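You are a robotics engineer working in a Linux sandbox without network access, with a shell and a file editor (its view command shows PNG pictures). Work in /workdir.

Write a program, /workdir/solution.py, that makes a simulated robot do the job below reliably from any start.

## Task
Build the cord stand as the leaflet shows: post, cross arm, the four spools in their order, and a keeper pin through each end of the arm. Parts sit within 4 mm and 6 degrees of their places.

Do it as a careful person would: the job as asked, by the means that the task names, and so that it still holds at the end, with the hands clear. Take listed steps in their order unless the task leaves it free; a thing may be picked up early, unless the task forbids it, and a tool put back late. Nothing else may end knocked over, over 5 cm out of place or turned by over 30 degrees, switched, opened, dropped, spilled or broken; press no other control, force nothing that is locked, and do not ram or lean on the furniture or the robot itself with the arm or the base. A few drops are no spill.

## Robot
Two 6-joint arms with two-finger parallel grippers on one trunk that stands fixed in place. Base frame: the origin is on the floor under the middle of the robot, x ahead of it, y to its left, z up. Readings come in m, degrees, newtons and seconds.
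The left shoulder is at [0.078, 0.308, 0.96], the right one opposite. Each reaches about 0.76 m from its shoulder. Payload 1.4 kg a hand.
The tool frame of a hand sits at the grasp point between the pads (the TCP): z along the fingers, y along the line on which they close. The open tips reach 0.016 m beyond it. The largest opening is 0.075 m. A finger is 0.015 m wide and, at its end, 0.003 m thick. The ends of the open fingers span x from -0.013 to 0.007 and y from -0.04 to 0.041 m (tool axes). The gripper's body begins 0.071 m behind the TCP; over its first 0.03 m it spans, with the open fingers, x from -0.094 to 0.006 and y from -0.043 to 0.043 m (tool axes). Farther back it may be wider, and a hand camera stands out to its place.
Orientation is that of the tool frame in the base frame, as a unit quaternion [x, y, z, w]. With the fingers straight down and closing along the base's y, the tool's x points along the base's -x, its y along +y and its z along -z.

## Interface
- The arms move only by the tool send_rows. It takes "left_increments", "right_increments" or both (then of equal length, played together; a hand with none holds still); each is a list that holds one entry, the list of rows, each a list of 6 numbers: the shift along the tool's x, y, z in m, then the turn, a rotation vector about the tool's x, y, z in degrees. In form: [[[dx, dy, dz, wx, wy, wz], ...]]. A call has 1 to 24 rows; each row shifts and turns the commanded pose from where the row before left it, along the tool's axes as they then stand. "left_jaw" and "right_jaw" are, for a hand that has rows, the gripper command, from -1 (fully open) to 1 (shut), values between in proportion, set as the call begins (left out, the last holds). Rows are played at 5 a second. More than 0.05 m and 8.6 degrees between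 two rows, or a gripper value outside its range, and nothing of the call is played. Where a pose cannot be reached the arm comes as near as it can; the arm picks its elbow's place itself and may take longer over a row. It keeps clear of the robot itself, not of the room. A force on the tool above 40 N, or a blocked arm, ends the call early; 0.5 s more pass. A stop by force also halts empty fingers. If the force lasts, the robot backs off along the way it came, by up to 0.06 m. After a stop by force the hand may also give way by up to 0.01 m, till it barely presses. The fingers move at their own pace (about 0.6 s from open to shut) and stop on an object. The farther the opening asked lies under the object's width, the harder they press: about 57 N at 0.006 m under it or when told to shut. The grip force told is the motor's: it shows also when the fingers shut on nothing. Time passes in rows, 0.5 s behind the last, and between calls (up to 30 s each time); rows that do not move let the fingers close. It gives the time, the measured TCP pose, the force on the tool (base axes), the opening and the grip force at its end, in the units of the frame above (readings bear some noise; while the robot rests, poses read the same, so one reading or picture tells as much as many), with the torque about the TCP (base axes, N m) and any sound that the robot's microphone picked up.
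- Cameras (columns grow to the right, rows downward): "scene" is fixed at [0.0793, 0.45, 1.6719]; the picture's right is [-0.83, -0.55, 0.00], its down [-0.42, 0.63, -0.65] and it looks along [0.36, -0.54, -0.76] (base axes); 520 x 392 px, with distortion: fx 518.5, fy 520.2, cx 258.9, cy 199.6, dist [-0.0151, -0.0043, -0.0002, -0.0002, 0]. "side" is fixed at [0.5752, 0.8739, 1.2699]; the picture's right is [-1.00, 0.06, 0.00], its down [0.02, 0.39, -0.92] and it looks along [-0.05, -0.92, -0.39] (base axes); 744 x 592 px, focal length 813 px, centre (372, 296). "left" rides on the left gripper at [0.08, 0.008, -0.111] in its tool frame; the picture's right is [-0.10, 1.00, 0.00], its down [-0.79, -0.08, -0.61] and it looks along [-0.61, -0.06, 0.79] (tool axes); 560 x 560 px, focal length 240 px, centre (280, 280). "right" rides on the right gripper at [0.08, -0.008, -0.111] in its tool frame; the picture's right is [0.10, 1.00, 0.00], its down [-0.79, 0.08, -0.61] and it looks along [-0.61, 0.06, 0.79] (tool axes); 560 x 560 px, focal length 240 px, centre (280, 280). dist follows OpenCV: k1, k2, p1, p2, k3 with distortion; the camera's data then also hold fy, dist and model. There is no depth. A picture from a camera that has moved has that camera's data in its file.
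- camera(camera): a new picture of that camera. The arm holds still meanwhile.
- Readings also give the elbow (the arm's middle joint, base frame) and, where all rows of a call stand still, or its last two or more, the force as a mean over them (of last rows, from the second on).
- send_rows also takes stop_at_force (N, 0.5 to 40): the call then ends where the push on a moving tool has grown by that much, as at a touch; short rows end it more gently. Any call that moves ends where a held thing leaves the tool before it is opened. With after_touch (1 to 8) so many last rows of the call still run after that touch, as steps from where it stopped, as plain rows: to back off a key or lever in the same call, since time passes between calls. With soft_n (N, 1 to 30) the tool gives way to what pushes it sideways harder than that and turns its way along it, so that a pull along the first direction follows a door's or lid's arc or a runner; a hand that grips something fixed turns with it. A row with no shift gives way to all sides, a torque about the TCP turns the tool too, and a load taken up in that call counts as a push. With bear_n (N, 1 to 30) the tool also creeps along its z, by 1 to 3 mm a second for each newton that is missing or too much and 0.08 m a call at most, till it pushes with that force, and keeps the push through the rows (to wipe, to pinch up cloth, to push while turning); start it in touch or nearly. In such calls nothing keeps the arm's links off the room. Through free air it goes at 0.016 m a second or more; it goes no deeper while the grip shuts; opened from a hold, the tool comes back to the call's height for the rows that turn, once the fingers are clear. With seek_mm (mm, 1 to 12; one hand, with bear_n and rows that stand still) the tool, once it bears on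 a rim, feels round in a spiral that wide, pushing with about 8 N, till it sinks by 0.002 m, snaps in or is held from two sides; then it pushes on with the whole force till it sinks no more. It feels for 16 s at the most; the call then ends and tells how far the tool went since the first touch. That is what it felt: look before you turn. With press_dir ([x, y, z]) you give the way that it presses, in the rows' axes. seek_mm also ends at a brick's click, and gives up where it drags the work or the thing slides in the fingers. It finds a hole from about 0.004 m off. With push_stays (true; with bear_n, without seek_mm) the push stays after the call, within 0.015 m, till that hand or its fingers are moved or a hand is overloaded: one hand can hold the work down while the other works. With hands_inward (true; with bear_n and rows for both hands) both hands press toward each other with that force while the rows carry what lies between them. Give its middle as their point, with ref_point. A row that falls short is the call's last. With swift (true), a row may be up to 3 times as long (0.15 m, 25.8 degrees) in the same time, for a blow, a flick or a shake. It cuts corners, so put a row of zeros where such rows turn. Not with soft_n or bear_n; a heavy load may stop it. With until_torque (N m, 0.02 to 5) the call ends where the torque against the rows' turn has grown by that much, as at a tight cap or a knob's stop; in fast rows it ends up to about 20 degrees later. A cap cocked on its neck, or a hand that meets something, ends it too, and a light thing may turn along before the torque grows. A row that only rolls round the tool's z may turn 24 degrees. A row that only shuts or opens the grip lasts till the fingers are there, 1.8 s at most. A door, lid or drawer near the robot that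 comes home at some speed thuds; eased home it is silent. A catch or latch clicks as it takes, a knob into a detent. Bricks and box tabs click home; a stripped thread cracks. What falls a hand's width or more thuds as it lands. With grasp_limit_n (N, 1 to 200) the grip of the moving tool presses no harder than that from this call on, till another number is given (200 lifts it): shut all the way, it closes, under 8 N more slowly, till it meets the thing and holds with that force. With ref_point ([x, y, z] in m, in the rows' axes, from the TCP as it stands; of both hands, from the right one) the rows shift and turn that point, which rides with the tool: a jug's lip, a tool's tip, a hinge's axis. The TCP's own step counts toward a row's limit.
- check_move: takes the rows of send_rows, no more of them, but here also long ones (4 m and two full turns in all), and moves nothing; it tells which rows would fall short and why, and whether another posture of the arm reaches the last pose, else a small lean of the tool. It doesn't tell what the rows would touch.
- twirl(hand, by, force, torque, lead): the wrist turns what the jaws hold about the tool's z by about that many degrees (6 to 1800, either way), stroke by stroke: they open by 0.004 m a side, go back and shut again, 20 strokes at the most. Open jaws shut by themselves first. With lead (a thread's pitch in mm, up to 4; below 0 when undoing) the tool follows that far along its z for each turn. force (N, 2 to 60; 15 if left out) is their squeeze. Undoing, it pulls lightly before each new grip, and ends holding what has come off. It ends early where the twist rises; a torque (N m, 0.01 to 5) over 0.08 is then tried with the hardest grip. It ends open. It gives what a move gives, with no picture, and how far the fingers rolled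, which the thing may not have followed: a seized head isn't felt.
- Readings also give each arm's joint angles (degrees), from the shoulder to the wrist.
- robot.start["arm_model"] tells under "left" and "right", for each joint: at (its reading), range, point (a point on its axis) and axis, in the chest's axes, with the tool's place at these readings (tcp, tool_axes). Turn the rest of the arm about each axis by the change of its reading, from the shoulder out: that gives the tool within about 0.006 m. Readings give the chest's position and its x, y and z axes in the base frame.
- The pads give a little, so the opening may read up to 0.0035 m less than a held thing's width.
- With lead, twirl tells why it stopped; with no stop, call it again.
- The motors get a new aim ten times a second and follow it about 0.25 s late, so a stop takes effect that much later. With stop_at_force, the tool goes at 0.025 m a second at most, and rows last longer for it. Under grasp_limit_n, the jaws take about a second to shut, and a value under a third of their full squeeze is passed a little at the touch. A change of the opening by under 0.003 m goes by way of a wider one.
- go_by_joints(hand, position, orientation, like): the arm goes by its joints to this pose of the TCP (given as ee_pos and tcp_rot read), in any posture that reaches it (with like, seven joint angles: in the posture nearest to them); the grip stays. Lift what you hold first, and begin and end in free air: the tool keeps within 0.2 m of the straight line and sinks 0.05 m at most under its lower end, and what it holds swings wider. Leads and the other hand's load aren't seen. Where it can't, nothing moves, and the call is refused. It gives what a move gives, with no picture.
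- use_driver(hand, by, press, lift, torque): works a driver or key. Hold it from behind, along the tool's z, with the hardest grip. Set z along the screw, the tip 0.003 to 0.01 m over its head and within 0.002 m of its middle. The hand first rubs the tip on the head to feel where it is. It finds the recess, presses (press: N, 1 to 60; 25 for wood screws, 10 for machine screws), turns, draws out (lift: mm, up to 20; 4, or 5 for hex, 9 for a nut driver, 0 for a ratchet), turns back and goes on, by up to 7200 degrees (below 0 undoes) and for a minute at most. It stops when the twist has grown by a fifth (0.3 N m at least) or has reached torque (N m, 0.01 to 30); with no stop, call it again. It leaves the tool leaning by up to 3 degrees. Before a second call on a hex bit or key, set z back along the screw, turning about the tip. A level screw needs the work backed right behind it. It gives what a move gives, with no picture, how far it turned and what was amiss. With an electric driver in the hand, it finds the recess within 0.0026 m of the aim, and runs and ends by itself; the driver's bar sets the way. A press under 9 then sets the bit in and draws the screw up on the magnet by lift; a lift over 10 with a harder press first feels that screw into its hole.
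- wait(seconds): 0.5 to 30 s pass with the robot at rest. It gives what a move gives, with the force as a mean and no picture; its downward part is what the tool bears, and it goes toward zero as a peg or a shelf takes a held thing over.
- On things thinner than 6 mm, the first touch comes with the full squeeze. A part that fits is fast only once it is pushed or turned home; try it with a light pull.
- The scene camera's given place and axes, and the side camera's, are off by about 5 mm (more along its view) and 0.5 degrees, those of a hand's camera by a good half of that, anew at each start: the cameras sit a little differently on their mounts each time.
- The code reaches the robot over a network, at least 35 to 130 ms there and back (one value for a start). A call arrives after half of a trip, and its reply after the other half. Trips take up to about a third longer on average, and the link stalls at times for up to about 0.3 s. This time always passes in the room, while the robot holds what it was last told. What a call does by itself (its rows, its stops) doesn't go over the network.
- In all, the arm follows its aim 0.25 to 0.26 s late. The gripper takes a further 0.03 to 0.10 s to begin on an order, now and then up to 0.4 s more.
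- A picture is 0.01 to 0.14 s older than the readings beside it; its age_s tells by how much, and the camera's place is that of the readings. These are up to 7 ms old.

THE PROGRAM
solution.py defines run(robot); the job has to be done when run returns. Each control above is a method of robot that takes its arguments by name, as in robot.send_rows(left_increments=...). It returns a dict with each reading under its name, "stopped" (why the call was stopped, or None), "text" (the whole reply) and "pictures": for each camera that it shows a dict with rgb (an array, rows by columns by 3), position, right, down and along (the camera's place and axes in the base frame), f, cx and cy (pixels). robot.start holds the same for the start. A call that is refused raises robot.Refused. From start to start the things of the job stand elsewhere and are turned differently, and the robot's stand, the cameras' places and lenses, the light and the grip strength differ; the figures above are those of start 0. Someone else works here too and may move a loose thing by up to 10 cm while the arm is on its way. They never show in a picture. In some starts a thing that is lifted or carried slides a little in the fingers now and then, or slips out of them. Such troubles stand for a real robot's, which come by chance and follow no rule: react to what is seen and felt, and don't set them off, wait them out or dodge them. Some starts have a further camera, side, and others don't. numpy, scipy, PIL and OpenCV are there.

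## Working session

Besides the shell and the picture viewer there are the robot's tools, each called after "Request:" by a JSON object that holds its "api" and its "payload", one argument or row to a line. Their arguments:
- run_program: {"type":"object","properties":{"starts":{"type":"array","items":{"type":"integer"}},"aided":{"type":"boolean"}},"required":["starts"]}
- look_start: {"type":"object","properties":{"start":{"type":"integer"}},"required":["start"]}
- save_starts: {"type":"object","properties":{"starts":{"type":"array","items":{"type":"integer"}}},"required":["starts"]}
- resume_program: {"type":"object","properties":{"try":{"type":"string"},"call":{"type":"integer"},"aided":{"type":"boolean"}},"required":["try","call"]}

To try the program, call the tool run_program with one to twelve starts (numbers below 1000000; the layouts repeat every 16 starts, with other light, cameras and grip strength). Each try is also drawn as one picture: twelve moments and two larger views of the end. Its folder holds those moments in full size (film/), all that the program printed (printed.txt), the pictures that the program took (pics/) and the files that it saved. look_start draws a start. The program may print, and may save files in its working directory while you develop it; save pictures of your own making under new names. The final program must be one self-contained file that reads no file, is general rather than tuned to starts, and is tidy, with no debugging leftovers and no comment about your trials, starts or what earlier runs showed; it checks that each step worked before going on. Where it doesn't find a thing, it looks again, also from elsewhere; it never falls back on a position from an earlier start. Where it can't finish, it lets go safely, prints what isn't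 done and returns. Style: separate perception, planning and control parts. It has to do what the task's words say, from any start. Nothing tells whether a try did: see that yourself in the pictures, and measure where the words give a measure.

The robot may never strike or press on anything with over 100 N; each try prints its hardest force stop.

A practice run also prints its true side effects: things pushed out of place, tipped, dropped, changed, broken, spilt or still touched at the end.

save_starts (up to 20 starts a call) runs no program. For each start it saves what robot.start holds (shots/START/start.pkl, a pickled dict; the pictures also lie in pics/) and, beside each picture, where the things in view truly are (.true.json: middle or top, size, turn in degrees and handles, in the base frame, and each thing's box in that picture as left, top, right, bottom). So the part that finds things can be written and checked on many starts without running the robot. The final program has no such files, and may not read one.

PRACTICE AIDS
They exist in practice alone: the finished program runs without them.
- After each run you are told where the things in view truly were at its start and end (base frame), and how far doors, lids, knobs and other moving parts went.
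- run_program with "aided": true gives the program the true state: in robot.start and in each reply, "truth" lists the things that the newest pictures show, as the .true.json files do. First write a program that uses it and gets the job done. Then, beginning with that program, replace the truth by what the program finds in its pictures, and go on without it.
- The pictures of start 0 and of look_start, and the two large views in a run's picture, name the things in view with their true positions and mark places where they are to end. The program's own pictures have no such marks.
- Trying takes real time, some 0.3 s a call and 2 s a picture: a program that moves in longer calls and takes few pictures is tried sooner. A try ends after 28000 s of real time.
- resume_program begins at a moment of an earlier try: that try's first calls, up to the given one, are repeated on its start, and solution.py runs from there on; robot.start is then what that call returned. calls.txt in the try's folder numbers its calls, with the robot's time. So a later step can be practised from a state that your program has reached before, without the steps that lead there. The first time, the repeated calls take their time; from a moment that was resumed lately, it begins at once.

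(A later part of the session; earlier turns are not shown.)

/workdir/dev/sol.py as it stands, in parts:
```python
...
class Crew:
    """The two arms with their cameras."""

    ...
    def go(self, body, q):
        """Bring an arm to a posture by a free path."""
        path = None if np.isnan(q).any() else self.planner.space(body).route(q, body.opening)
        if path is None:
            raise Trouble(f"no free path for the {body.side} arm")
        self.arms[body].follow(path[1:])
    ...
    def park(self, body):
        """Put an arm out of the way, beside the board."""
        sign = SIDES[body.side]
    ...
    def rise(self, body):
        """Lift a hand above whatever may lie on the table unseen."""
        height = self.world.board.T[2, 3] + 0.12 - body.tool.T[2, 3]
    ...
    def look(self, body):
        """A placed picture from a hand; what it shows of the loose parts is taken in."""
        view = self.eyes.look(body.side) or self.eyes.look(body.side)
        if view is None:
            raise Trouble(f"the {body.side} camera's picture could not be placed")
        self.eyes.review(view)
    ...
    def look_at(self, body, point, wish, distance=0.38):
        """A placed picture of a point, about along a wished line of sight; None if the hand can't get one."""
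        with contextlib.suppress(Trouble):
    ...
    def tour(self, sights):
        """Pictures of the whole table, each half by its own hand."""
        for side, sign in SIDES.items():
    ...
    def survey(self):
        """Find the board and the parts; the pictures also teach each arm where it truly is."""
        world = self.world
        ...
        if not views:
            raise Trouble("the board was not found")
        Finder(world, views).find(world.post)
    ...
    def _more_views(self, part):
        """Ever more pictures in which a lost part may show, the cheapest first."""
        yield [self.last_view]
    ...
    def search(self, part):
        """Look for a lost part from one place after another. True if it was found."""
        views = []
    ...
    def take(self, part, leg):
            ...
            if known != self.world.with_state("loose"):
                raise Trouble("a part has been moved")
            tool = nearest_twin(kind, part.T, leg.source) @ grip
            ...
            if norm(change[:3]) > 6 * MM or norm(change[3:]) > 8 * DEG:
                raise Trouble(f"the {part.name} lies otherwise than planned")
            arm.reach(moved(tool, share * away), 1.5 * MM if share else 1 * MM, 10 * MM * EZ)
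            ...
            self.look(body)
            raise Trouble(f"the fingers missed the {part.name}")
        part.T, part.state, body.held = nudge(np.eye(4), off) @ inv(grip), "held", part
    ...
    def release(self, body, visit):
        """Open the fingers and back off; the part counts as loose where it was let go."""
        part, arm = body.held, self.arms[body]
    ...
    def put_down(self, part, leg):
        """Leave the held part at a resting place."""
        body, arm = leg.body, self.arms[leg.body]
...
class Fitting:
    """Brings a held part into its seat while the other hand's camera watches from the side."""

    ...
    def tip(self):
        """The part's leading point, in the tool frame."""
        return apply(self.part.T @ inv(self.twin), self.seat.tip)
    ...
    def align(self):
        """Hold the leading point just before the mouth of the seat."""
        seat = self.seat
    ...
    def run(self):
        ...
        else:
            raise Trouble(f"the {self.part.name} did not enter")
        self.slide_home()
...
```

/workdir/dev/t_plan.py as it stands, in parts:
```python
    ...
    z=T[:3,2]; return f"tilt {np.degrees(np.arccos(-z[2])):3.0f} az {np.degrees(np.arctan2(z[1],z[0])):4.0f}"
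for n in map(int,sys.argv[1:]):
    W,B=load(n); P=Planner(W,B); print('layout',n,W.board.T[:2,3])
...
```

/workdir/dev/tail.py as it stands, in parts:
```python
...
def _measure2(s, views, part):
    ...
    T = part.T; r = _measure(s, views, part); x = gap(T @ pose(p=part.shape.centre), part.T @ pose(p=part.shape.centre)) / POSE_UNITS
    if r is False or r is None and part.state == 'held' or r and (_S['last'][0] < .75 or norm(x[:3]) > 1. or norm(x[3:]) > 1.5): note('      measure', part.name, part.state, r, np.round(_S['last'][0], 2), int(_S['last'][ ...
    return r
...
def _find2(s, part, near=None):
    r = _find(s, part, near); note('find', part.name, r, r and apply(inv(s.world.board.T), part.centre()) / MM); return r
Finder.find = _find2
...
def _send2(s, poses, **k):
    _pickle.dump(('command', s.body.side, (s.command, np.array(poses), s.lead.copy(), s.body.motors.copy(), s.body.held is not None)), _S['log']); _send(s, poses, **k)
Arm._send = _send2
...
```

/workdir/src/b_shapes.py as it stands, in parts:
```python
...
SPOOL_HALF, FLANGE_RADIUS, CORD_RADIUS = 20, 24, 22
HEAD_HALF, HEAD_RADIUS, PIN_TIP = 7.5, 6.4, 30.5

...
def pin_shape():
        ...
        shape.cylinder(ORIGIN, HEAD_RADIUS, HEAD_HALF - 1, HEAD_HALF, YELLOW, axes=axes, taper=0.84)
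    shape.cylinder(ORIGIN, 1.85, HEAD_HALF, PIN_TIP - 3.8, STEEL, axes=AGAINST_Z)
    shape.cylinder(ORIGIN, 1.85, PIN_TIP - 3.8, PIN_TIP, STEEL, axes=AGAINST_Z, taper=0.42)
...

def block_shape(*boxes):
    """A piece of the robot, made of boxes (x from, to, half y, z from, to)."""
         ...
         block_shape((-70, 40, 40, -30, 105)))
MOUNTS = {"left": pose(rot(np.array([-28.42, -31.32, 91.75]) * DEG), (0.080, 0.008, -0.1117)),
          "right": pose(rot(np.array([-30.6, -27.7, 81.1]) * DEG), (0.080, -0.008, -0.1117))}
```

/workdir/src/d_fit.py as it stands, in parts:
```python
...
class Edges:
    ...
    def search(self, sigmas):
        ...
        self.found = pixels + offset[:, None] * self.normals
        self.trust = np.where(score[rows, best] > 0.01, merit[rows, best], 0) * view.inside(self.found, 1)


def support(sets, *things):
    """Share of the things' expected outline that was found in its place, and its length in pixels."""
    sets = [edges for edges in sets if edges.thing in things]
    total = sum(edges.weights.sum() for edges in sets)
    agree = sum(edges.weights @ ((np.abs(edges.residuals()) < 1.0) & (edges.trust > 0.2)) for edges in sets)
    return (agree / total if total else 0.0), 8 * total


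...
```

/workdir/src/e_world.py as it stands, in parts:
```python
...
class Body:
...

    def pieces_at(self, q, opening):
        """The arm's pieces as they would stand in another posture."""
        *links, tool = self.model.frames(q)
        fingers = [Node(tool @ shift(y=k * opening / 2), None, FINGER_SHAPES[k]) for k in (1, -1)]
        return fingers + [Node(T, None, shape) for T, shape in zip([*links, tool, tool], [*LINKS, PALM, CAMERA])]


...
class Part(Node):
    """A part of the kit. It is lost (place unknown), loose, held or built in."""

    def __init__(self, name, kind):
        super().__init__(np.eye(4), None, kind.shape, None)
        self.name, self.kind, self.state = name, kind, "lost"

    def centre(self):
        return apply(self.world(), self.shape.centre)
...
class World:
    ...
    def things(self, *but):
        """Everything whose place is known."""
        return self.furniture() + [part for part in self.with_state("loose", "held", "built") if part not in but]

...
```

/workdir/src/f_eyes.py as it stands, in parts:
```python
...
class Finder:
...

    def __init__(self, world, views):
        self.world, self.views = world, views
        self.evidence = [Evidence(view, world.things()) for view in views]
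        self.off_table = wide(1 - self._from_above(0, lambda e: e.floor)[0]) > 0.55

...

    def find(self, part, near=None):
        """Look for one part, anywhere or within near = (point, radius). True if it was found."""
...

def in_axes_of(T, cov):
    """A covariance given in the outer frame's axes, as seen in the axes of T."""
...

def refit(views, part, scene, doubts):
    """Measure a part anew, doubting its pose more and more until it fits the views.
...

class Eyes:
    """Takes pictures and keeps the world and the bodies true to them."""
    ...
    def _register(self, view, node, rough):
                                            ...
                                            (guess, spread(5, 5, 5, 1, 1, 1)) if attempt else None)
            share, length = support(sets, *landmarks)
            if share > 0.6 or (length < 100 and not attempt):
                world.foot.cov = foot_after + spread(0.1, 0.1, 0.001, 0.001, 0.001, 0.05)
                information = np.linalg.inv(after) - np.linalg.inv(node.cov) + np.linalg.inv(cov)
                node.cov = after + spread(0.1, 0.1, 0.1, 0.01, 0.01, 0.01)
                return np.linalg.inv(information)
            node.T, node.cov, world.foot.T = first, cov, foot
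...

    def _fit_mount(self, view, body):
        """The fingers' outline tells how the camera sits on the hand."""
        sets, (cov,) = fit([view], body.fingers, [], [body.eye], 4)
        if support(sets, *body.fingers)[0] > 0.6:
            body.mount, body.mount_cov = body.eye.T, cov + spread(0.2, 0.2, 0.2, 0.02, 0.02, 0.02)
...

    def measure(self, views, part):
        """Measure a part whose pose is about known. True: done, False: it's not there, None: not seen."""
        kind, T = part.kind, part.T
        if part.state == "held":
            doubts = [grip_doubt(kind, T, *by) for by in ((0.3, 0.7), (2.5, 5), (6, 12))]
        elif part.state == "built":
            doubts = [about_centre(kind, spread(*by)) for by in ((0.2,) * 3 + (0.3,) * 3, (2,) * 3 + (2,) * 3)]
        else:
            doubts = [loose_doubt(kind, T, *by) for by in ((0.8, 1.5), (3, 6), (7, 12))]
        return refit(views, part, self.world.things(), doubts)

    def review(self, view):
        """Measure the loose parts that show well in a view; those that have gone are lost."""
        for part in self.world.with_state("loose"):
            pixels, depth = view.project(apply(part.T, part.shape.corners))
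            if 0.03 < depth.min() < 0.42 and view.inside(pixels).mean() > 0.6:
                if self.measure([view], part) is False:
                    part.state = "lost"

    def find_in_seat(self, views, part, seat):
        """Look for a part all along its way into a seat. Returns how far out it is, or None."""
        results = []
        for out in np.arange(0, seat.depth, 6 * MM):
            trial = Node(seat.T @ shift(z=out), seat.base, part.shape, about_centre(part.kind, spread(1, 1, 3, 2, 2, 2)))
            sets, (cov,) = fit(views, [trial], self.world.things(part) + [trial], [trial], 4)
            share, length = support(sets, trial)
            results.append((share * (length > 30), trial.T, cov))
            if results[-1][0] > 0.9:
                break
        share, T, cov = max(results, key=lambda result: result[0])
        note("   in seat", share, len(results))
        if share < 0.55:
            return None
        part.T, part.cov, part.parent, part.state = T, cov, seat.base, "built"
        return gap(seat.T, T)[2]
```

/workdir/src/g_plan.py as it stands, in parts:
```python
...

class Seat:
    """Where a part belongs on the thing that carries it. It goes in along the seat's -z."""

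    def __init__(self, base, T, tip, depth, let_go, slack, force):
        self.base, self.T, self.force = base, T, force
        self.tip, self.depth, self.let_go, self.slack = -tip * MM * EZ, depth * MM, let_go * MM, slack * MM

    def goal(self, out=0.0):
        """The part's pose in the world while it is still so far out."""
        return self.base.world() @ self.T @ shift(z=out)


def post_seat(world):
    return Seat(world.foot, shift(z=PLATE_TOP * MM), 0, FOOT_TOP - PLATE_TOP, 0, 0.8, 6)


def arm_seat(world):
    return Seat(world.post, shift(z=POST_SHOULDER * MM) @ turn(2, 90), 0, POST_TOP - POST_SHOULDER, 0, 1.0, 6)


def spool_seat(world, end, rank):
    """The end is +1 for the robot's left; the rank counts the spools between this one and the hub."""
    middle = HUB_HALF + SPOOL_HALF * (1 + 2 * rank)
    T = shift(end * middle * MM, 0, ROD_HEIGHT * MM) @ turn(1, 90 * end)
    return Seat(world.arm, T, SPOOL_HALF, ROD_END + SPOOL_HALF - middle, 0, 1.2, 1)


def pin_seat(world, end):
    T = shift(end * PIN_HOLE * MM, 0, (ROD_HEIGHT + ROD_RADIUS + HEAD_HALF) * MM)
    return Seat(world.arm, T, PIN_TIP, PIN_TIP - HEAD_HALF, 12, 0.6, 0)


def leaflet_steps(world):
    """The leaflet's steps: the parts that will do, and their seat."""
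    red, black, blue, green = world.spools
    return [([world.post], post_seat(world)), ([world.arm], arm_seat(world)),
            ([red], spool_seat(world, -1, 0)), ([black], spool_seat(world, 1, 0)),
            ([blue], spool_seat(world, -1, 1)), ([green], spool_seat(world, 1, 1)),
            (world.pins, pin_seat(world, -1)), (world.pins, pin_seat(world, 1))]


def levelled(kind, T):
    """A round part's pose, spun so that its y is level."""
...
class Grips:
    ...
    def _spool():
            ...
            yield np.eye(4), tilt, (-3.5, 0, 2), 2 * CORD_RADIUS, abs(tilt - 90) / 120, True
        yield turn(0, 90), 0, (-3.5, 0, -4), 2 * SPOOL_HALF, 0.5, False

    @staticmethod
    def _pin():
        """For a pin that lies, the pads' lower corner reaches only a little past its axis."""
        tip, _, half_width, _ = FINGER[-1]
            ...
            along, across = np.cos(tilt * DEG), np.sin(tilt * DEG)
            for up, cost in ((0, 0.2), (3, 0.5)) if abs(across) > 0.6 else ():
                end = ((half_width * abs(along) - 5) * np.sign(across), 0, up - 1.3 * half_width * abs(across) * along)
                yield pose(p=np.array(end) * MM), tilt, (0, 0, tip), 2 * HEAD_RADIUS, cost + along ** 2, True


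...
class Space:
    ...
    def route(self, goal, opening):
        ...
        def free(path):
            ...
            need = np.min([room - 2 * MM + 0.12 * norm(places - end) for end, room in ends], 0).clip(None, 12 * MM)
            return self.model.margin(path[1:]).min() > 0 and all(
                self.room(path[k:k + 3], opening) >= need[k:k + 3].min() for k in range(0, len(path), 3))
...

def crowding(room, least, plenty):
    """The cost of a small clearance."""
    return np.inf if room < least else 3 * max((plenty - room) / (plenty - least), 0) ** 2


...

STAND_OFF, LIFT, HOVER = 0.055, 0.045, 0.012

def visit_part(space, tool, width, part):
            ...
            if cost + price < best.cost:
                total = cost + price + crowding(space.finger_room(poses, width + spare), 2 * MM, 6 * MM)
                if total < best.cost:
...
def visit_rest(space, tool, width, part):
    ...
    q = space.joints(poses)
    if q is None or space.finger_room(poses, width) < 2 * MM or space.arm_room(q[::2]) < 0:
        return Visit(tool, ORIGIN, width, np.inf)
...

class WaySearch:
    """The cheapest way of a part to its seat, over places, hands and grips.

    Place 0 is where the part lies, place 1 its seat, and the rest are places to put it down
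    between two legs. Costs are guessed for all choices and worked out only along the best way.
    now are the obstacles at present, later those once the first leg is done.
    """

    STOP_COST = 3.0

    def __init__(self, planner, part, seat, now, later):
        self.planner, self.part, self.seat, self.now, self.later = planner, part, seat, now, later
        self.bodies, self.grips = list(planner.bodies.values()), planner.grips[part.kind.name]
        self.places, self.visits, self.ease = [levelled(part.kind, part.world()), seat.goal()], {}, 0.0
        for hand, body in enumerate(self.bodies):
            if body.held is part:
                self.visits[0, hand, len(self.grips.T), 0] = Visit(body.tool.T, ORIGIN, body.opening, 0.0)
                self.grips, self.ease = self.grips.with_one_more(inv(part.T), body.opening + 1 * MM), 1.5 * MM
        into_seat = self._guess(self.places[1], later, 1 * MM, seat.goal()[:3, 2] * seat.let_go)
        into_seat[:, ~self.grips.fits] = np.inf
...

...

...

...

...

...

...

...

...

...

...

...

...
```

```bash
cd /workdir; cp -r src src_old1; python - <<'E'
def sub(f,a,b,n=1):
    s=open(f).read(); assert s.count(a)>=1,(f,a); assert n!=1 or s.count(a)==1,(f,a,s.count(a)); open(f,'w').write(s.replace(a,b))
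# ---- shapes
f='src/b_shapes.py'
s=open(f).read()
i=s.index('def block_shape'); j=s.index('MOUNTS =')
s=s[:i]+'''def block_shape(*boxes, berth=0):
    """A piece of the robot, made of boxes (x from, to, half y, z from, to) and grown by a berth."""
    shape = Shape(10)
    for x0, x1, hy, z0, z1 in boxes:
        shape.prism((x0 + x1) / 2 * EX, (x1 - x0) / 2 + berth, hy + berth, z0 - berth, z1 + berth, HAND, edges=False)
    return shape.done(None if berth else 22)


PALM_BOXES = ((-94, 16, 48, -101, -67), (-78, -10, 34, -200, -101))
CAMERA_BOXES = ((-10, 70, 8, -135, -112), (66, 96, 20, -128, -98))
LINK_BOXES = ((-40, 40, 45, -40, 300), (-50, 50, 40, -30, 285), (-70, 40, 40, -30, 105))
FINGER_SHAPES = {side: finger_shape(side) for side in (1, -1)}
PALM, CAMERA = block_shape(*PALM_BOXES), block_shape(*CAMERA_BOXES)
LINKS = [block_shape(box) for box in LINK_BOXES]
# The room that one arm leaves around the links and the hand of the other.
BERTHS = [block_shape(box, berth=28) for box in LINK_BOXES]
BERTHS.append(block_shape(*PALM_BOXES, *CAMERA_BOXES, (-35, 0, 30, -67, -5), berth=22))
'''+s[j:]
open(f,'w').write(s)
# ---- fit
f='src/d_fit.py'
sub(f,'''def support(sets, *things):
    """Share of the things' expected outline that was found in its place, and its length in pixels."""
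    sets = [edges for edges in sets if edges.thing in things]
    total = sum(edges.weights.sum() for edges in sets)
    agree = sum(edges.weights @ ((np.abs(edges.residuals()) < 1.0) & (edges.trust > 0.2)) for edges in sets)
    return (agree / total if total else 0.0), 8 * total
''','''    def tally(self):
        """The length of outline that was found in its place, and that which should have been."""
        found = (np.abs(self.residuals()) < 1.0) & (self.trust > 0.2)
        faint = np.isin(self.inner, (BLACK, HOLE)) & np.isin(self.outer, (ANY, BLACK, HAND, PLATE))
        faint |= (self.inner == STEEL) & np.isin(self.outer, (HAND, PLATE, BLACK, BLACK_CORD))
        return 8 * self.weights @ found, 8 * self.weights @ np.where(faint & ~found, 0.3, 1)


def support(sets, *things):
    """Share of the things' expected outline that was found in its place, and its length in pixels."""
    found, total = np.sum([(0, 1e-9)] + [edges.tally() for edges in sets if edges.thing in things], 0)
    return found / total, total
''')
s=open(f).read().replace("view.inside(self.found, 1)\n\n\n    def tally","view.inside(self.found, 1)\n\n    def tally"); open(f,'w').write(s)
# ---- world
f='src/e_world.py'
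sub(f,'''    def pieces_at(self, q, opening):
        """The arm's pieces as they would stand in another posture."""
        *links, tool = self.model.frames(q)
        fingers = [Node(tool @ shift(y=k * opening / 2), None, FINGER_SHAPES[k]) for k in (1, -1)]
        return fingers + [Node(T, None, shape) for T, shape in zip([*links, tool, tool], [*LINKS, PALM, CAMERA])]
''','''    def berth(self, q):
        """The room that the other arm must leave to this one in a posture."""
        return [Node(T, None, shape) for T, shape in zip(self.model.frames(q), BERTHS)]
''')
sub(f,'''        self.name, self.kind, self.state = name, kind, "lost"
''','''        self.name, self.kind, self.state = name, kind, "lost"
        self.seat = None
''')
sub(f,'''    """A part of the kit. It is lost (place unknown), loose, held or built in."""''','''    """A part of the kit. It is lost (place unknown), loose, held or built into the seat it was brought to."""''')
# ---- eyes
f='src/f_eyes.py'
s=open(f).read()
i=s.index('    def find(self, part, near=None):'); j=s.index('def in_axes_of')
s=s[:i]+'''    def _best_pose(self, part, near):
        """The pose of a part that suits the views best, with its covariance; or None."""
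        world = self.world
        guesses = [self._settle(part, rest, *at) for rest in part.kind.rests for at in self._candidates(rest, near)]
        guesses = [T for _, T in sorted(guesses, key=lambda guess: -guess[0])[:4]]
        guesses += world.sockets(part) if near is None else [part.T]
        others, results = world.things(part), []
        for T in guesses:
            trial = Node(T, None, part.shape, loose_doubt(part.kind, T, 2.5, 5))
            sets, (cov,) = fit(self.views, [trial], others + [trial], [trial], 4)
            share, length = support(sets, trial)
            gain, area = np.sum([evidence.vote(part.shape, trial.T) for evidence in self.evidence], 0)
            room = min(thing.shape.distance(apply(inv(thing.world()) @ trial.T, part.shape.probes)).min()
                       for thing in others if thing is not world.board)
            if share > 0.58 and length > 40 and gain > 0.1 * area and room > -4 * MM:
                results.append((share + 0.5 * gain / area, trial.T, cov))
        return max(results, key=lambda result: result[0])[1:] if results else None

    def find(self, part, near=None):
        """Look for one part, anywhere or within near = (point, radius). True if it was found."""
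        best = self._best_pose(part, near)
        if best is not None:
            (part.T, part.cov), part.parent, part.state, part.seat = best, None, "loose", None
            self.evidence = [Evidence(view, self.world.things()) for view in self.views]
        return best is not None

    def foot(self):
        """Where on the board the foot stands, if it is not where it was."""
        foot = self.world.foot

        def poses(v):
            return foot.T @ pose(spin(2, v[:, 2]), at_height(v[:, :2], 0))

        cov = np.diag(np.array([0.05, 0.05, 12 * DEG]) ** 2)
        best, _ = climb(lambda v: self.merit(foot.shape, foot.parent.T @ poses(v)), np.zeros(3), cov, 8, 150)
        return poses(best[None])[0]


'''+s[j:]
s=s.replace('''    def __init__(self, world, views):
        self.world, self.views = world, views
        self.evidence = [Evidence(view, world.things()) for view in views]
''','''    def __init__(self, world, views, *doubted):
        self.world, self.views = world, views
        self.evidence = [Evidence(view, world.things(*doubted)) for view in views]
''')
i=s.index('def refit('); j=s.index('class Eyes:')
s=s[:i]+'''def refit(views, part, scene, mean, doubts, restarts):
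    """Measure a part that is expected at mean, doubting that more and more until it fits every view.

    Returns the share of its outline that shows, or None if too little of it is in view.
    The part is left as it was unless the share is at least FITS.
    """
    last, cov = part.T, part.cov
    near = about_centre(part.kind, spread(0.8, 0.8, 0.8, 1.5, 1.5, 1.5))
    others = np.random.default_rng(4).multivariate_normal(np.zeros(6), doubts[1], restarts, method="eigh")
    trials = [(doubts[0], (last, near))] + [(doubt, None) for doubt in doubts[1:]]
    trials += [(doubts[-1], (nudge(mean, x * (1 + 2 * k / restarts)), near)) for k, x in enumerate(others)]
    results = []
    for doubt, head_start in trials:
        part.T, part.cov = mean, doubt
        sets, (after,) = fit(views, [part], scene, [part], 4, head_start)
        share, length = support(sets, part)
        x = gap(mean, part.T)
        price = 0.05 * bool(results) + 0.02 * np.sqrt(x @ np.linalg.solve(doubts[1], x))
        results.append((share - price - (length < 40), share, length, part.T, after))
        if all(found >= 0.72 * total - 4 for found, total in map(Edges.tally, sets)):
            break
    _, share, length, T, after = max(results, key=lambda result: result[0])
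    part.T, part.cov = (T, after) if share >= FITS and length >= 40 else (last, cov)
    return share if length >= (40 if share >= FITS else 70) else None


'''+s[j:]
s=s.replace('''def in_axes_of(T, cov):''','''FITS = 0.5


def in_axes_of(T, cov):''')
i=s.index('    def measure(self, views, part):')
s=s[:i]+'''    def measure(self, views, part):
        """Measure a part whose pose is about known. Returns the share of it that shows, or None."""
        kind, T, scene = part.kind, part.T, self.world.things()
        if part.state == "built":
            doubts = [about_centre(kind, wider * part.seat.play) for wider in (1, 1, 12)]
            return refit(views, part, scene, part.seat.T, doubts, 4)
        if part.state == "held":
            doubts = [part.cov + grip_doubt(kind, T, *by) for by in ((0.3, 0.7), (2.5, 5), (6, 12))]
            return refit(views, part, scene, T, doubts, 10)
        doubts = [part.cov + loose_doubt(kind, T, *by) for by in ((0.8, 1.5), (3, 6), (7, 12))]
        return refit(views, part, scene, T, doubts, 0)

    def review(self, view):
        """Measure the loose parts that show well in a view; those that have gone are lost."""
        for part in self.world.with_state("loose"):
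            pixels, depth = view.project(apply(part.T, part.shape.corners))
            if 0.03 < depth.min() < 0.42 and view.inside(pixels).mean() > 0.6:
                share = self.measure([view], part)
                if share is not None and share < 0.72:
                    found = Finder(self.world, [view], part).find(part, (part.centre(), 0.04))
                    part.state = "loose" if found or share >= FITS else "lost"

    def find_in_seat(self, views, part):
        """Look for a part all along its way into its seat. True if it is there."""
        seat, results = part.seat, []
        doubt = about_centre(part.kind, seat.play + spread(0.5, 0.5, 2.5, 1, 1, 1))
        for out in np.arange(0, seat.depth - 3 * MM, 6 * MM):
            trial = Node(seat.T @ shift(z=out), seat.base, part.shape, doubt)
            sets, (cov,) = fit(views, [trial], self.world.things(part) + [trial], [trial], 4)
            share, length = support(sets, trial)
            results.append((share * (length > 30), trial.T, cov))
            if results[-1][0] > 0.85:
                break
        share, T, cov = max(results, key=lambda result: result[0])
        note("   in seat", share, len(results), gap(seat.T, T) / POSE_UNITS)
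        if share > 0.55:
            part.T, part.cov, part.parent, part.state = T, cov, seat.base, "built"
        return share > 0.55
'''
s=s.replace('''            share, length = support(sets, *landmarks)
            if share > 0.6 or (length < 100 and not attempt):
                world.foot.cov = foot_after + spread(0.1, 0.1, 0.001, 0.001, 0.001, 0.05)
''','''            share, length = support(sets, *landmarks)
            board_share, board_length = support(sets, world.board)
            if share > 0.6 or (board_share > 0.75 and board_length > 300) or (length < 100 and not attempt):
                world.foot.cov = foot_after + spread(0.1, 0.1, 0.001, 0.001, 0.001, 0.05)
                self._follow_foot(view, *support(sets, world.foot))
''')
s=s.replace('''    def _fit_mount(self, view, body):''','''    def _follow_foot(self, view, share, length):
        """If the foot doesn't show where it stood, look for where it has gone."""
        world, foot = self.world, self.world.foot
        if share > 0.55 or length < 200:
            return
        last, cov = foot.T, foot.cov
        for search in (False, True):
            foot.T = last
            foot.T = Finder(world, [view], foot).foot() if search else last
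            foot.cov = spread(5, 5, 0.05, 0.02, 0.02, 3)
            sets, (after,) = fit([view], [foot], world.things(), [foot], 6)
            note("FOOT", share, length, support(sets, foot), gap(last, foot.T) / POSE_UNITS)
            if support(sets, foot)[0] > max(0.7, share + 0.2):
                foot.cov = after + spread(1, 1, 0.001, 0.001, 0.001, 0.5)
                world.chart()
                return
        foot.T, foot.cov = last, cov

    def _fit_mount(self, view, body):''')
s=s.replace('if support(sets, *body.fingers)[0] > 0.6:','if support(sets, *body.fingers)[0] > 0.75:')
open(f,'w').write(s)
sub('src/e_world.py','''        return self.furniture() + [part for part in self.with_state("loose", "held", "built") if part not in but]''','''        return [thing for thing in self.furniture() + self.with_state("loose", "held", "built") if thing not in but]''')
E
```

```text
(no output)
```

```bash
cd /workdir; python - <<'E'
def sub(f,a,b):
    s=open(f).read(); assert s.count(a)==1,(f,a,s.count(a)); open(f,'w').write(s.replace(a,b))
f='src/g_plan.py'
s=open(f).read()
i=s.index('class Seat:'); j=s.index('def levelled')
s=s[:i]+'''class Seat:
    """Where a part belongs on the thing that carries it. It goes in along the seat's -z.

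    Measures in mm: tip is how far the part's leading point lies before its frame, depth how far
    that point goes in, let_go how far out the part is left to drop home, slack how exactly it has
    to meet the mouth, and lift how much too high it is best brought. force (N) pushes it home.
    play is the covariance of its pose once it is in.
    """

    def __init__(self, name, parts, base, T, tip, depth, slack, play, force=0, let_go=0, lift=0):
        self.name, self.parts, self.base, self.T, self.play, self.force = name, parts, base, T, play, force
        self.tip, self.depth, self.slack = -tip * MM * EZ, depth * MM, slack * MM
        self.let_go, self.lift = let_go * MM, lift * MM

    def goal(self, out=0.0, square=False):
        """The part's pose in the world while it is still so far out; square: with the base's play taken out."""
        base = self.base.world()
        if square and isinstance(self.base, Part):
            base = pose(self.base.seat.goal(square=True)[:3, :3], base[:3, 3])
        return base @ self.T @ shift(z=out)

    def tenant(self):
        """The part that is built in here, if any."""
        return next((part for part in self.parts if part.state == "built" and part.seat is self), None)

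    def filled(self):
        """Whether a part sits in here, and all the way."""
        return self.tenant() is not None and gap(self.T, self.tenant().T)[2] < 2.2 * MM


def spool_seat(world, spool, end, rank):
    """The end is +1 for the robot's left; the rank counts the spools between this one and the hub."""
    middle = HUB_HALF + SPOOL_HALF * (1 + 2 * rank)
    T = shift(end * middle * MM, 0, ROD_HEIGHT * MM) @ turn(1, 90 * end)
    return Seat(spool.name, [spool], world.arm, T, SPOOL_HALF, ROD_END + SPOOL_HALF - middle, 1.2,
                spread(1, 1, 1.5, 1.5, 1.5, 1), force=1, lift=0.8)


def pin_seat(world, side):
    T = shift(SIDES[side] * PIN_HOLE * MM, 0, (ROD_HEIGHT + ROD_RADIUS + HEAD_HALF) * MM)
    return Seat(side + " keeper pin", world.pins, world.arm, T, PIN_TIP, PIN_TIP - HEAD_HALF, 0.6,
                spread(0.7, 0.7, 1.5, 2, 2, 1), let_go=12)


def leaflet_seats(world):
    """The seats in the order in which the leaflet fills them."""
    red, black, blue, green = world.spools
    return [Seat("post", [world.post], world.foot, shift(z=PLATE_TOP * MM), 0, FOOT_TOP - PLATE_TOP, 0.8,
                 spread(0.3, 0.3, 0.5, 0.7, 0.7, 0.8), force=6),
            Seat("cross arm", [world.arm], world.post, shift(z=POST_SHOULDER * MM) @ turn(2, 90), 0,
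                 POST_TOP - POST_SHOULDER, 1.0, spread(1, 1, 0.7, 1, 1.3, 2), force=6),
            spool_seat(world, red, -1, 0), spool_seat(world, black, 1, 0),
            spool_seat(world, blue, -1, 1), spool_seat(world, green, 1, 1),
            pin_seat(world, "right"), pin_seat(world, "left")]


'''+s[j:]
open(f,'w').write(s)
sub(f,'''        yield turn(0, 90), 0, (-3.5, 0, -4), 2 * SPOOL_HALF, 0.5, False
''','''        for depth, cost in ((-4, 0.5), (14, 1.5)):
            yield turn(0, 90), 0, (-2, 0, depth), 2 * SPOOL_HALF, cost, False
''')
sub(f,'''            for up, cost in ((0, 0.2), (3, 0.5)) if abs(across) > 0.6 else ():
                end = ((half_width * abs(along) - 5) * np.sign(across), 0, up - 1.3 * half_width * abs(across) * along)
                yield pose(p=np.array(end) * MM), tilt, (0, 0, tip), 2 * HEAD_RADIUS, cost + along ** 2, True
''','''            for up, past, cost in ((0, 5, 0.2), (3, 5, 0.5), (-20, 4, 2.5)) if abs(across) > 0.6 else ():
                end = np.array([(half_width * abs(along) - past) * np.sign(across), 0,
                                up - 1.3 * half_width * abs(across) * along])
                width = 2 * (HEAD_RADIUS if up >= 0 else SHAFT_RADIUS)
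                yield pose(p=end * MM), tilt, (0, 0, tip), width, cost + along ** 2, up >= 0
''')
sub(f,'''        """For a pin that lies, the pads' lower corner reaches only a little past its axis."""''','''        """By the head, or by the shaft. If the pin lies, the pads reach only a little past its axis."""''')
sub('src/b_shapes.py','HEAD_HALF, HEAD_RADIUS, PIN_TIP = 7.5, 6.4, 30.5','HEAD_HALF, HEAD_RADIUS, SHAFT_RADIUS, PIN_TIP = 7.5, 6.4, 1.85, 30.5')
s=open('src/b_shapes.py').read().replace('shape.cylinder(ORIGIN, 1.85,','shape.cylinder(ORIGIN, SHAFT_RADIUS,'); open('src/b_shapes.py','w').write(s)
sub(f,'''            return self.model.margin(path[1:]).min() > 0 and all(''','''            return self.model.margin(path).min() >= min(self.model.margin(start), 0) and all(''')
sub(f,'''def crowding(room, least, plenty):
    """The cost of a small clearance."""
    return np.inf if room < least else 3 * max((plenty - room) / (plenty - least), 0) ** 2
''','''def crowding(room, least, plenty, price=3):
    """The cost of a small clearance."""
    return np.inf if room < least else price * max((plenty - room) / (plenty - least), 0) ** 2
''')
sub(f,'''crowding(space.finger_room(poses, width + spare), 2 * MM, 6 * MM)''','''crowding(space.finger_room(poses, width + spare), GRAZE, 6 * MM, 6)''')
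sub(f,'''space.finger_room(poses, width) < 2 * MM or''','''space.finger_room(poses, width) < GRAZE or''')
sub(f,'''STAND_OFF, LIFT, HOVER = 0.055, 0.045, 0.012''','''STAND_OFF, LIFT, HOVER, GRAZE = 0.055, 0.045, 0.012, 0.3 * MM''')
s=open(f).read()
i=s.index('class WaySearch:'); j=s.index('    def _cheapest')
s=s[:i]+'''class WaySearch:
    """The cheapest way of a part to its seat, over places, hands and grips.

    Place 0 is where the part lies, place 1 its seat, and the rest are places to put it down
    between two legs. Costs are guessed for all choices and worked out only along the best way.
    now are the obstacles at present, later those when the part's turn has come.
    """

    STOP_COST = 3.0

    def __init__(self, planner, part, seat, now, later):
        self.planner, self.part, self.seat = planner, part, seat
        self.obstacles = (now, later, now + [thing for thing in later if thing not in now])
        self.bodies, self.grips = list(planner.bodies.values()), planner.grips[part.kind.name]
        self.places, self.visits, self.ease = [levelled(part.kind, part.world()), seat.goal()], {}, 0.0
        for hand, body in enumerate(self.bodies):
            if body.held is part:
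                self.visits[0, hand, len(self.grips.T), 0] = Visit(body.tool.T, ORIGIN, body.opening, 0.0)
                self.grips, self.ease = self.grips.with_one_more(inv(part.T), body.opening + 1 * MM), 1.5 * MM
        into_seat = self._guess(seat.goal(seat.let_go), later)
        into_seat[:, ~self.grips.fits] = np.inf
        self.costs = np.stack([self._guess(self.places[0], now) + (np.inf if self.visits else 0), into_seat])
        for key in self.visits:
            self.costs[key] = 0

    def _guess(self, place, obstacles):
        """For each hand, grip and twin: the cost by reach and by room at the gripping pose alone."""
        tools = place @ self.part.kind.twins @ self.grips.T[:, None]
        costs = np.full((len(self.bodies),) + tools.shape[:2], np.inf)
        some = tools[..., 2, 2] < 0.35
        for hand, body in enumerate(self.bodies):
            costs[hand][some] = strain(body.model.margin(body.model.ik(tools[some])))
        for width in np.unique(self.grips.width):
            some = (costs.min(0) < np.inf) & (self.grips.width == width)[:, None]
            if some.any():
                fingers = np.vstack([FINGER_SHAPES[k].corners + k * (width / 2 + 2.5 * MM) * EY for k in (1, -1)])
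                tight = clearances(apply(tools[some], fingers), obstacles, FLOOR_EASE, 5 * MM) < GRAZE - self.ease
                tight |= clearances(apply(tools[some], HAND_CORNERS), obstacles, 1.0, 10 * MM) < 8 * MM - 2 * self.ease
                costs[:, some] += np.where(tight, np.inf, 0)
        return costs

    def _add_resting_places(self):
        places = self.planner.resting_places(self.part, self.obstacles[2])
        floors = self.planner.world.furniture()
        self.costs = np.stack(list(self.costs) + [self._guess(T, floors) for T in places])
        self.places += places

    def _work_out(self, place, hand, grip, twin):
        node = Node(self.places[place] @ self.part.kind.twins[twin], None, self.part.shape)
        space = Space(self.bodies[hand], self.obstacles[min(place, 2)], self.ease)
        arguments = space, node.T @ self.grips.T[grip], self.grips.width[grip], node
        visit = visit_seat(*arguments, self.seat) if place == 1 else visit_rest(*arguments)
        self.visits[place, hand, grip, twin] = visit
        self.costs[place, hand, grip, twin] += visit.cost
        return visit.cost

'''+s[j:]
s=s.replace("for _ in range(600 if len(self.places) > 2 or not count else 0):","for _ in range(1500 if len(self.places) > 2 or not count else 0):")
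s=s.replace('''        self.world, self.bodies = world, bodies
        self.grips = {part.kind.name: Grips(part.kind) for part in self.world.parts[:3] + self.world.pins[:1]}
''','''        self.world, self.bodies, self.seats = world, bodies, leaflet_seats(world)
        self.grips = {part.kind.name: Grips(part.kind) for part in world.parts[:3] + world.pins[:1]}
''')
s=s.replace('''    def space(self, body):
        """The room that is there just now, with the other arm where it stands."""
        other = self.other(body)
        return Space(body, self.obstacles() + other.pieces() + [other.held] * (other.held is not None))
''','''    def space(self, body):
        """The room that is there just now, with the other arm where it stands."""
        other = self.other(body)
        return Space(body, self.obstacles() + other.berth(other.q) + [other.held] * (other.held is not None))
''')
s=s.replace('''    def resting_places(self, part, obstacles):''','''    @contextlib.contextmanager
    def _foreseeing(self, seat):
        """Within this, the stand is built up to a seat. Gives the obstacles as they are at present."""
        saved = [(part, part.T, part.parent, part.state) for part in self.world.parts]
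        present = {thing: thing for thing in self.obstacles()}
        for earlier in self.seats[:self.seats.index(seat)]:
            part = earlier.parts[0]
            if len(earlier.parts) == 1 and part.state == "loose":
                present[part] = Node(part.T, None, part.shape)
                part.T, part.parent, part.state = earlier.T, earlier.base, "built"
        try:
            yield present
        finally:
            for part, *before in saved:
                part.T, part.parent, part.state = before

    def way(self, part, seat, stops=(0, 1, 2)):
        """The next leg for a part whose turn it is, or None."""
        obstacles = self.obstacles(part)
        return WaySearch(self, part, seat, obstacles, obstacles).first_leg(stops)

    def way_aside(self, part, only_if_shut_in=False):
        """A leg to a resting place for a part whose turn is yet to come, or None."""
        seat = next(seat for seat in self.seats if part in seat.parts and seat.tenant() is None)
        with self._foreseeing(seat) as present:
            now, later = [node for thing, node in present.items() if thing is not part], self.obstacles(part)
            in_turn = self.way(part, seat) if only_if_shut_in else None
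            if in_turn is not None and in_turn.take.cost < 2:
                return None
            leg = WaySearch(self, part, seat, now, later).first_leg((1, 2))
        return None if leg is None or in_turn is not None and in_turn.cost < leg.cost else leg

    def resting_places(self, part, obstacles):''')
s=s.replace('if clearance(apply(T, part.shape.probes), others) > 18 * MM:','if clearance(apply(T, part.shape.probes), others) > 24 * MM:')
i=s.index('    def viewpoint(')
s=s[:i]+'''    def viewpoint(self, body, points, distance, dislike, keep_off=()):
        """A posture from which the hand's camera sees some points, and its cost; (None, inf) if there is none.

        dislike gives the costs of lines of sight. keep_off are further obstacles, which hide nothing.
        """
        aim = unit(body.mount[:3, :3] @ (0, -0.33, 1))
        tools = pose(spin(2, np.arange(0, 360, 15)[:, None, None] * DEG)
                     @ spin(1, np.arange(102, 226, 12)[:, None] * DEG)
                     @ spin(2, np.arange(-90, 91, 30) * DEG)).reshape(-1, 4, 4)
        sights = tools[:, :3, :3] @ aim
        eyes = np.mean(points, 0) - distance * sights
        q = body.model.ik(moved(tools, eyes - apply(tools, body.mount[:3, 3])))
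        costs = strain(body.model.margin(q)) + dislike(sights) + 0.15 * np.nan_to_num(norm(q - body.q))
        screens = self.obstacles() + self.other(body).pieces()
        space = Space(body, self.space(body).obstacles + list(keep_off))
        for k in np.argsort(costs)[:400]:
            if costs[k] == np.inf:
                break
            to = points - eyes[k]
            if (cast(screens, eyes[k], unit(to))[0] > norm(to) - 0.012).all() and space.room(q[k], body.opening) > 10 * MM:
                return q[k], costs[k]
        return None, np.inf

    def watchpoint(self, body, holder, postures, points, axis):
        """Where a free hand can watch an insertion across the sight of the holder, who takes these postures.

        The plain board or table should lie behind what is watched.
        """
        own = unit(np.cross(axis, points[0] - holder.eye.world()[:3, 3]))
        swept = [piece for q in postures for piece in holder.berth(q)]
        board = self.world.board.T

        def dislike(sights):
            behind = points[0] + sights * (points[0, 2] - board[2, 3]) / np.maximum(-sights[:, 2:], 0.01)
            beyond = np.abs(apply(inv(board), behind)[:, :2]) - np.array(BOARD_HALF) * MM
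            return (5 * (1 - norm(np.cross(own, np.cross(axis, sights)))) + 2 * (sights[:, 2] + 0.55) ** 2
                    + np.clip(beyond.max(1) / 0.08, 0, 1.2))

        best, least = None, np.inf
        for distance, price in ((0.21, 0), (0.26, 0.5), (0.33, 1.2)):
            if least > price + 0.5:
                q, cost = self.viewpoint(body, points, distance, dislike, swept)
                best, least = (q, cost + price) if cost + price < least else (best, least)
        note("   watch cost", least)
        return best
'''
open(f,'w').write(s)

# ---- arm
f='src/h_arm.py'
sub(f,'''    FRICTION = np.array([0.3, 1.1, 1.1, 0.75, 0.6, 0.55]) * DEG
    DROOP = np.array([0, 0, -0.33, 0, 0, 0]) * DEG
''','''    # Per joint: a constant, and a part that grows with the torque of the arm's weight.
    FRICTION = np.array([[0.44, 0.30, 0.57, 0.53, 0.65, 0.59], [0, 0.15, 0.08, 0.46, 0.25, 0]]) * DEG
    DROOP = np.array([[0, 0.04, -0.15, -0.07, 0.02, 0], [0, -0.05, 0, -0.26, -0.67, -0.45]]) * DEG
''')
sub(f,'''        self.lead = np.array([self.DROOP - self.FRICTION, self.DROOP + self.FRICTION])
        self.command = None
''','''        self.learned, self.command = np.zeros((2, 6)), None

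    def _lead(self, q):
        """How far the command has to lead each joint when that turns backward, and forward."""
        torque = self.body.chain.weight_torque(q)
        friction = self.FRICTION[0] + self.FRICTION[1] * np.abs(torque)
        return self.DROOP[0] + self.DROOP[1] * torque + np.outer([-1, 1], friction) + self.learned
''')
sub(f,"self.body.motors + self.lead.mean(0))","self.body.motors + self._lead(self.body.q).mean(0))")
s=open(f).read()
i=s.index('            middle = aim + self.lead.mean(0)'); j=s.index('    def straight')
s=s[:i]+'''            lead = self._lead(at)
            middle = aim + lead.mean(0) + torque / self.STIFFNESS
            commands.append(middle + way * (lead[1] - lead[0]) / 2)
        before = body.motors
        self._send(body.chain.fk(np.array(commands + commands[-1:] * 3 + [middle])))
        if not touching and push is None:
            self._learn(aim - body.motors, way, np.abs(body.motors - before) < self.STILL)

    def _learn(self, short, way, stuck):
        """Adapt the lead to how far each joint fell short of its aim."""
        gain = np.where(stuck, 0.8, np.where(np.abs(short) > 0.4 * DEG, 0.5, 0.2))
        change = np.array([way < 0, way > 0]) * gain * np.clip(short, -0.7 * DEG, 0.7 * DEG)
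        self.learned = np.clip(0.93 * self.learned + change, -0.9 * DEG, 0.9 * DEG)

'''+s[j:]
open(f,'w').write(s)
E
cat > src/i_job.py <<'E'


# ----------------------------------------------------------------------------
# Both arms: moving about, looking, taking and putting down
# ----------------------------------------------------------------------------

# Points of the board's left half to look at (m), each with a line of sight.
FIRST_SIGHTS = (((0.0, 0.27), (0.35, 0.1, -1)), ((0.03, 0.08), (0.5, -0.45, -1)), ((0.08, 0.2), (0.8, -0.1, -1)))
MORE_SIGHTS = (((-0.15, 0.12), (0, -0.3, -1)), ((-0.12, 0.4), (0, 0.3, -1)), ((0.18, 0.05), (0.8, -0.6, -1)),
               ((0.18, 0.35), (0.8, 0.3, -1)), ((-0.04, 0.05), (0.4, -1, -0.6)), ((0.0, 0.5), (0.3, 0.5, -1)))
EMPTY = 1.2 * MM


class Crew:
    """The two arms with their cameras."""

    def __init__(self, robot):
        self.world = World()
        self.bodies = {side: Body(robot.start, side) for side in SIDES}
        self.arms = {body: Arm(robot, body, self.bodies) for body in self.bodies.values()}
        self.eyes = Eyes(robot, self.world, self.bodies)
        self.planner = Planner(self.world, self.bodies)
        self.last_view = None

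    def go(self, body, q):
        """Bring an arm to a posture by a free path."""
        path = None if np.isnan(q).any() else self.planner.space(body).route(q, body.opening)
        if path is None:
            raise Trouble(f"no free path for the {body.side} arm")
        self.arms[body].follow(path[1:])

    def open(self, body, opening):
        if abs(opening - body.opening) > 2 * MM:
            self.arms[body].jaws(opening)

    def park(self, body):
        """Put an arm out of the way, beside the board."""
        sign = SIDES[body.side]
        T = shift(0.27, 0.49 * sign, 1.0) @ turn(2, 25 * sign) @ turn(1, 180)
        if norm(body.tool.T[:3, 3] - T[:3, 3]) > 0.04:
            self.go(body, body.model.ik(T))

    def rise(self, body):
        """Lift a hand above whatever may lie on the table unseen."""
        height = self.world.board.T[2, 3] + 0.12 - body.tool.T[2, 3]
        if height > 0.02:
            with contextlib.suppress(Trouble):
                self.go(body, self.planner.space(body).raised(body.q, height))

    def look(self, body):
        """A placed picture from a hand; what it shows of the loose parts is taken in."""
        view = self.eyes.look(body.side) or self.eyes.look(body.side)
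        if view is None:
            raise Trouble(f"the {body.side} camera's picture could not be placed")
        self.eyes.review(view)
        self.last_view = view
        return view

    def look_at(self, body, point, wish, distance=0.38):
        """A placed picture of a point, about along a wished line of sight; None if the hand can't get one."""
        with contextlib.suppress(Trouble):
            self.park(self.planner.other(body))
            q, _ = self.planner.viewpoint(body, np.array([point + 0.03 * EZ]), distance,
                                          lambda sights: 4 * norm(sights - unit(wish)) ** 2)
            if q is not None:
                self.go(body, q)
                return self.look(body)
        return None

    def tour(self, sights):
        """Pictures of the whole table, each half by its own hand."""
        for side, sign in SIDES.items():
            for (x, y), wish in sights:
                point = apply(self.world.board.T, (x, y * sign, -0.03))
                yield self.look_at(self.bodies[side], point, np.array(wish) * (1, sign, 1))

    def survey(self):
        """Find the board and the parts; the pictures also teach each arm where it truly is."""
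        world = self.world
        views = self.eyes.find_board(False) or self.eyes.find_board(True)
        if not views:
            raise Trouble("the board was not found")
        Finder(world, views).find(world.post)
        views += self.tour(FIRST_SIGHTS)
        world.post.state = "lost"
        finder = Finder(world, [view for view in views if view is not None])
        world.leaflet = finder.leaflet()
        for part in world.parts:
            finder.find(part)

    def _more_views(self, part):
        """Ever more pictures in which a lost part may show, the cheapest first."""
        yield [self.last_view]
        for body in self.arms:
            self.rise(body)
        yield [self.eyes.look(name) for name in self.eyes.fixed]
        if part.cov is not None:
            point = part.centre()
            point[2] = min(point[2], self.world.board.T[2, 3] + 0.07)
            for body in sorted(self.arms, key=lambda body: norm(body.chain.base - point)):
                outward = unit((point - body.chain.base) * (1, 1, 0))
                for swing in (0, 50, -50):
                    yield [self.look_at(body, point, spin(2, swing * DEG) @ outward * (0.5 + abs(swing) / 100) - EZ, 0.3)]
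        for view in self.tour(FIRST_SIGHTS + MORE_SIGHTS):
            yield [view]

    def search(self, part):
        """Look for a lost part from one place after another. True if it was found."""
        views = []
        for more in self._more_views(part):
            more = [view for view in more if view is not None]
            views = views[-3:] + more
            if more and (part.seat and self.eyes.find_in_seat(more, part) or Finder(self.world, views).find(part)):
                return True
        return False

    def notice_drops(self):
        """A hand whose fingers now shut on nothing has lost its part."""
        for body, arm in self.arms.items():
            if body.held is not None:
                with contextlib.suppress(Trouble):
                    arm.jaws(0)
                if body.opening < EMPTY:
                    body.held.hang_on(None)
                    body.held.state, body.held, self.last_view = "lost", None, None

    def grip(self, part, leg):
        """Bring the open fingers round a loose part, correcting by sight, and shut them."""
        body, arm, kind = leg.body, self.arms[leg.body], part.kind
        tool, away = leg.take.tool, leg.take.away
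        grip, known = inv(leg.source) @ tool, self.world.with_state("loose")
        self.park(self.planner.other(body))
        self.go(body, body.model.ik(moved(tool, away)))
        self.open(body, leg.take.opening)
        for share in (0.4, 0.0):
            self.look(body)
            if known != self.world.with_state("loose"):
                raise Trouble("a part has been moved")
            tool = nearest_twin(kind, part.T, leg.source) @ grip
            change = gap(leg.take.tool, tool)
            if norm(change[:3]) > 6 * MM or norm(change[3:]) > 8 * DEG:
                raise Trouble(f"the {part.name} lies otherwise than planned")
            arm.reach(moved(tool, share * away), 1.5 * MM if share else 1 * MM, 10 * MM * EZ)
        off = gap(body.tool.T, tool) * (1, 0, 1, 0, 1, 0)
        arm.jaws(0)
        self.last_view = None
        if abs(body.opening - leg.width) > 5.5 * MM or body.opening < EMPTY:
            arm.jaws(leg.take.opening)
            arm.straight(moved(tool, away), touching=True)
            self.look(body)
            raise Trouble(f"the fingers missed the {part.name}")
        part.T, part.state, body.held = nudge(np.eye(4), off) @ inv(grip), "held", part
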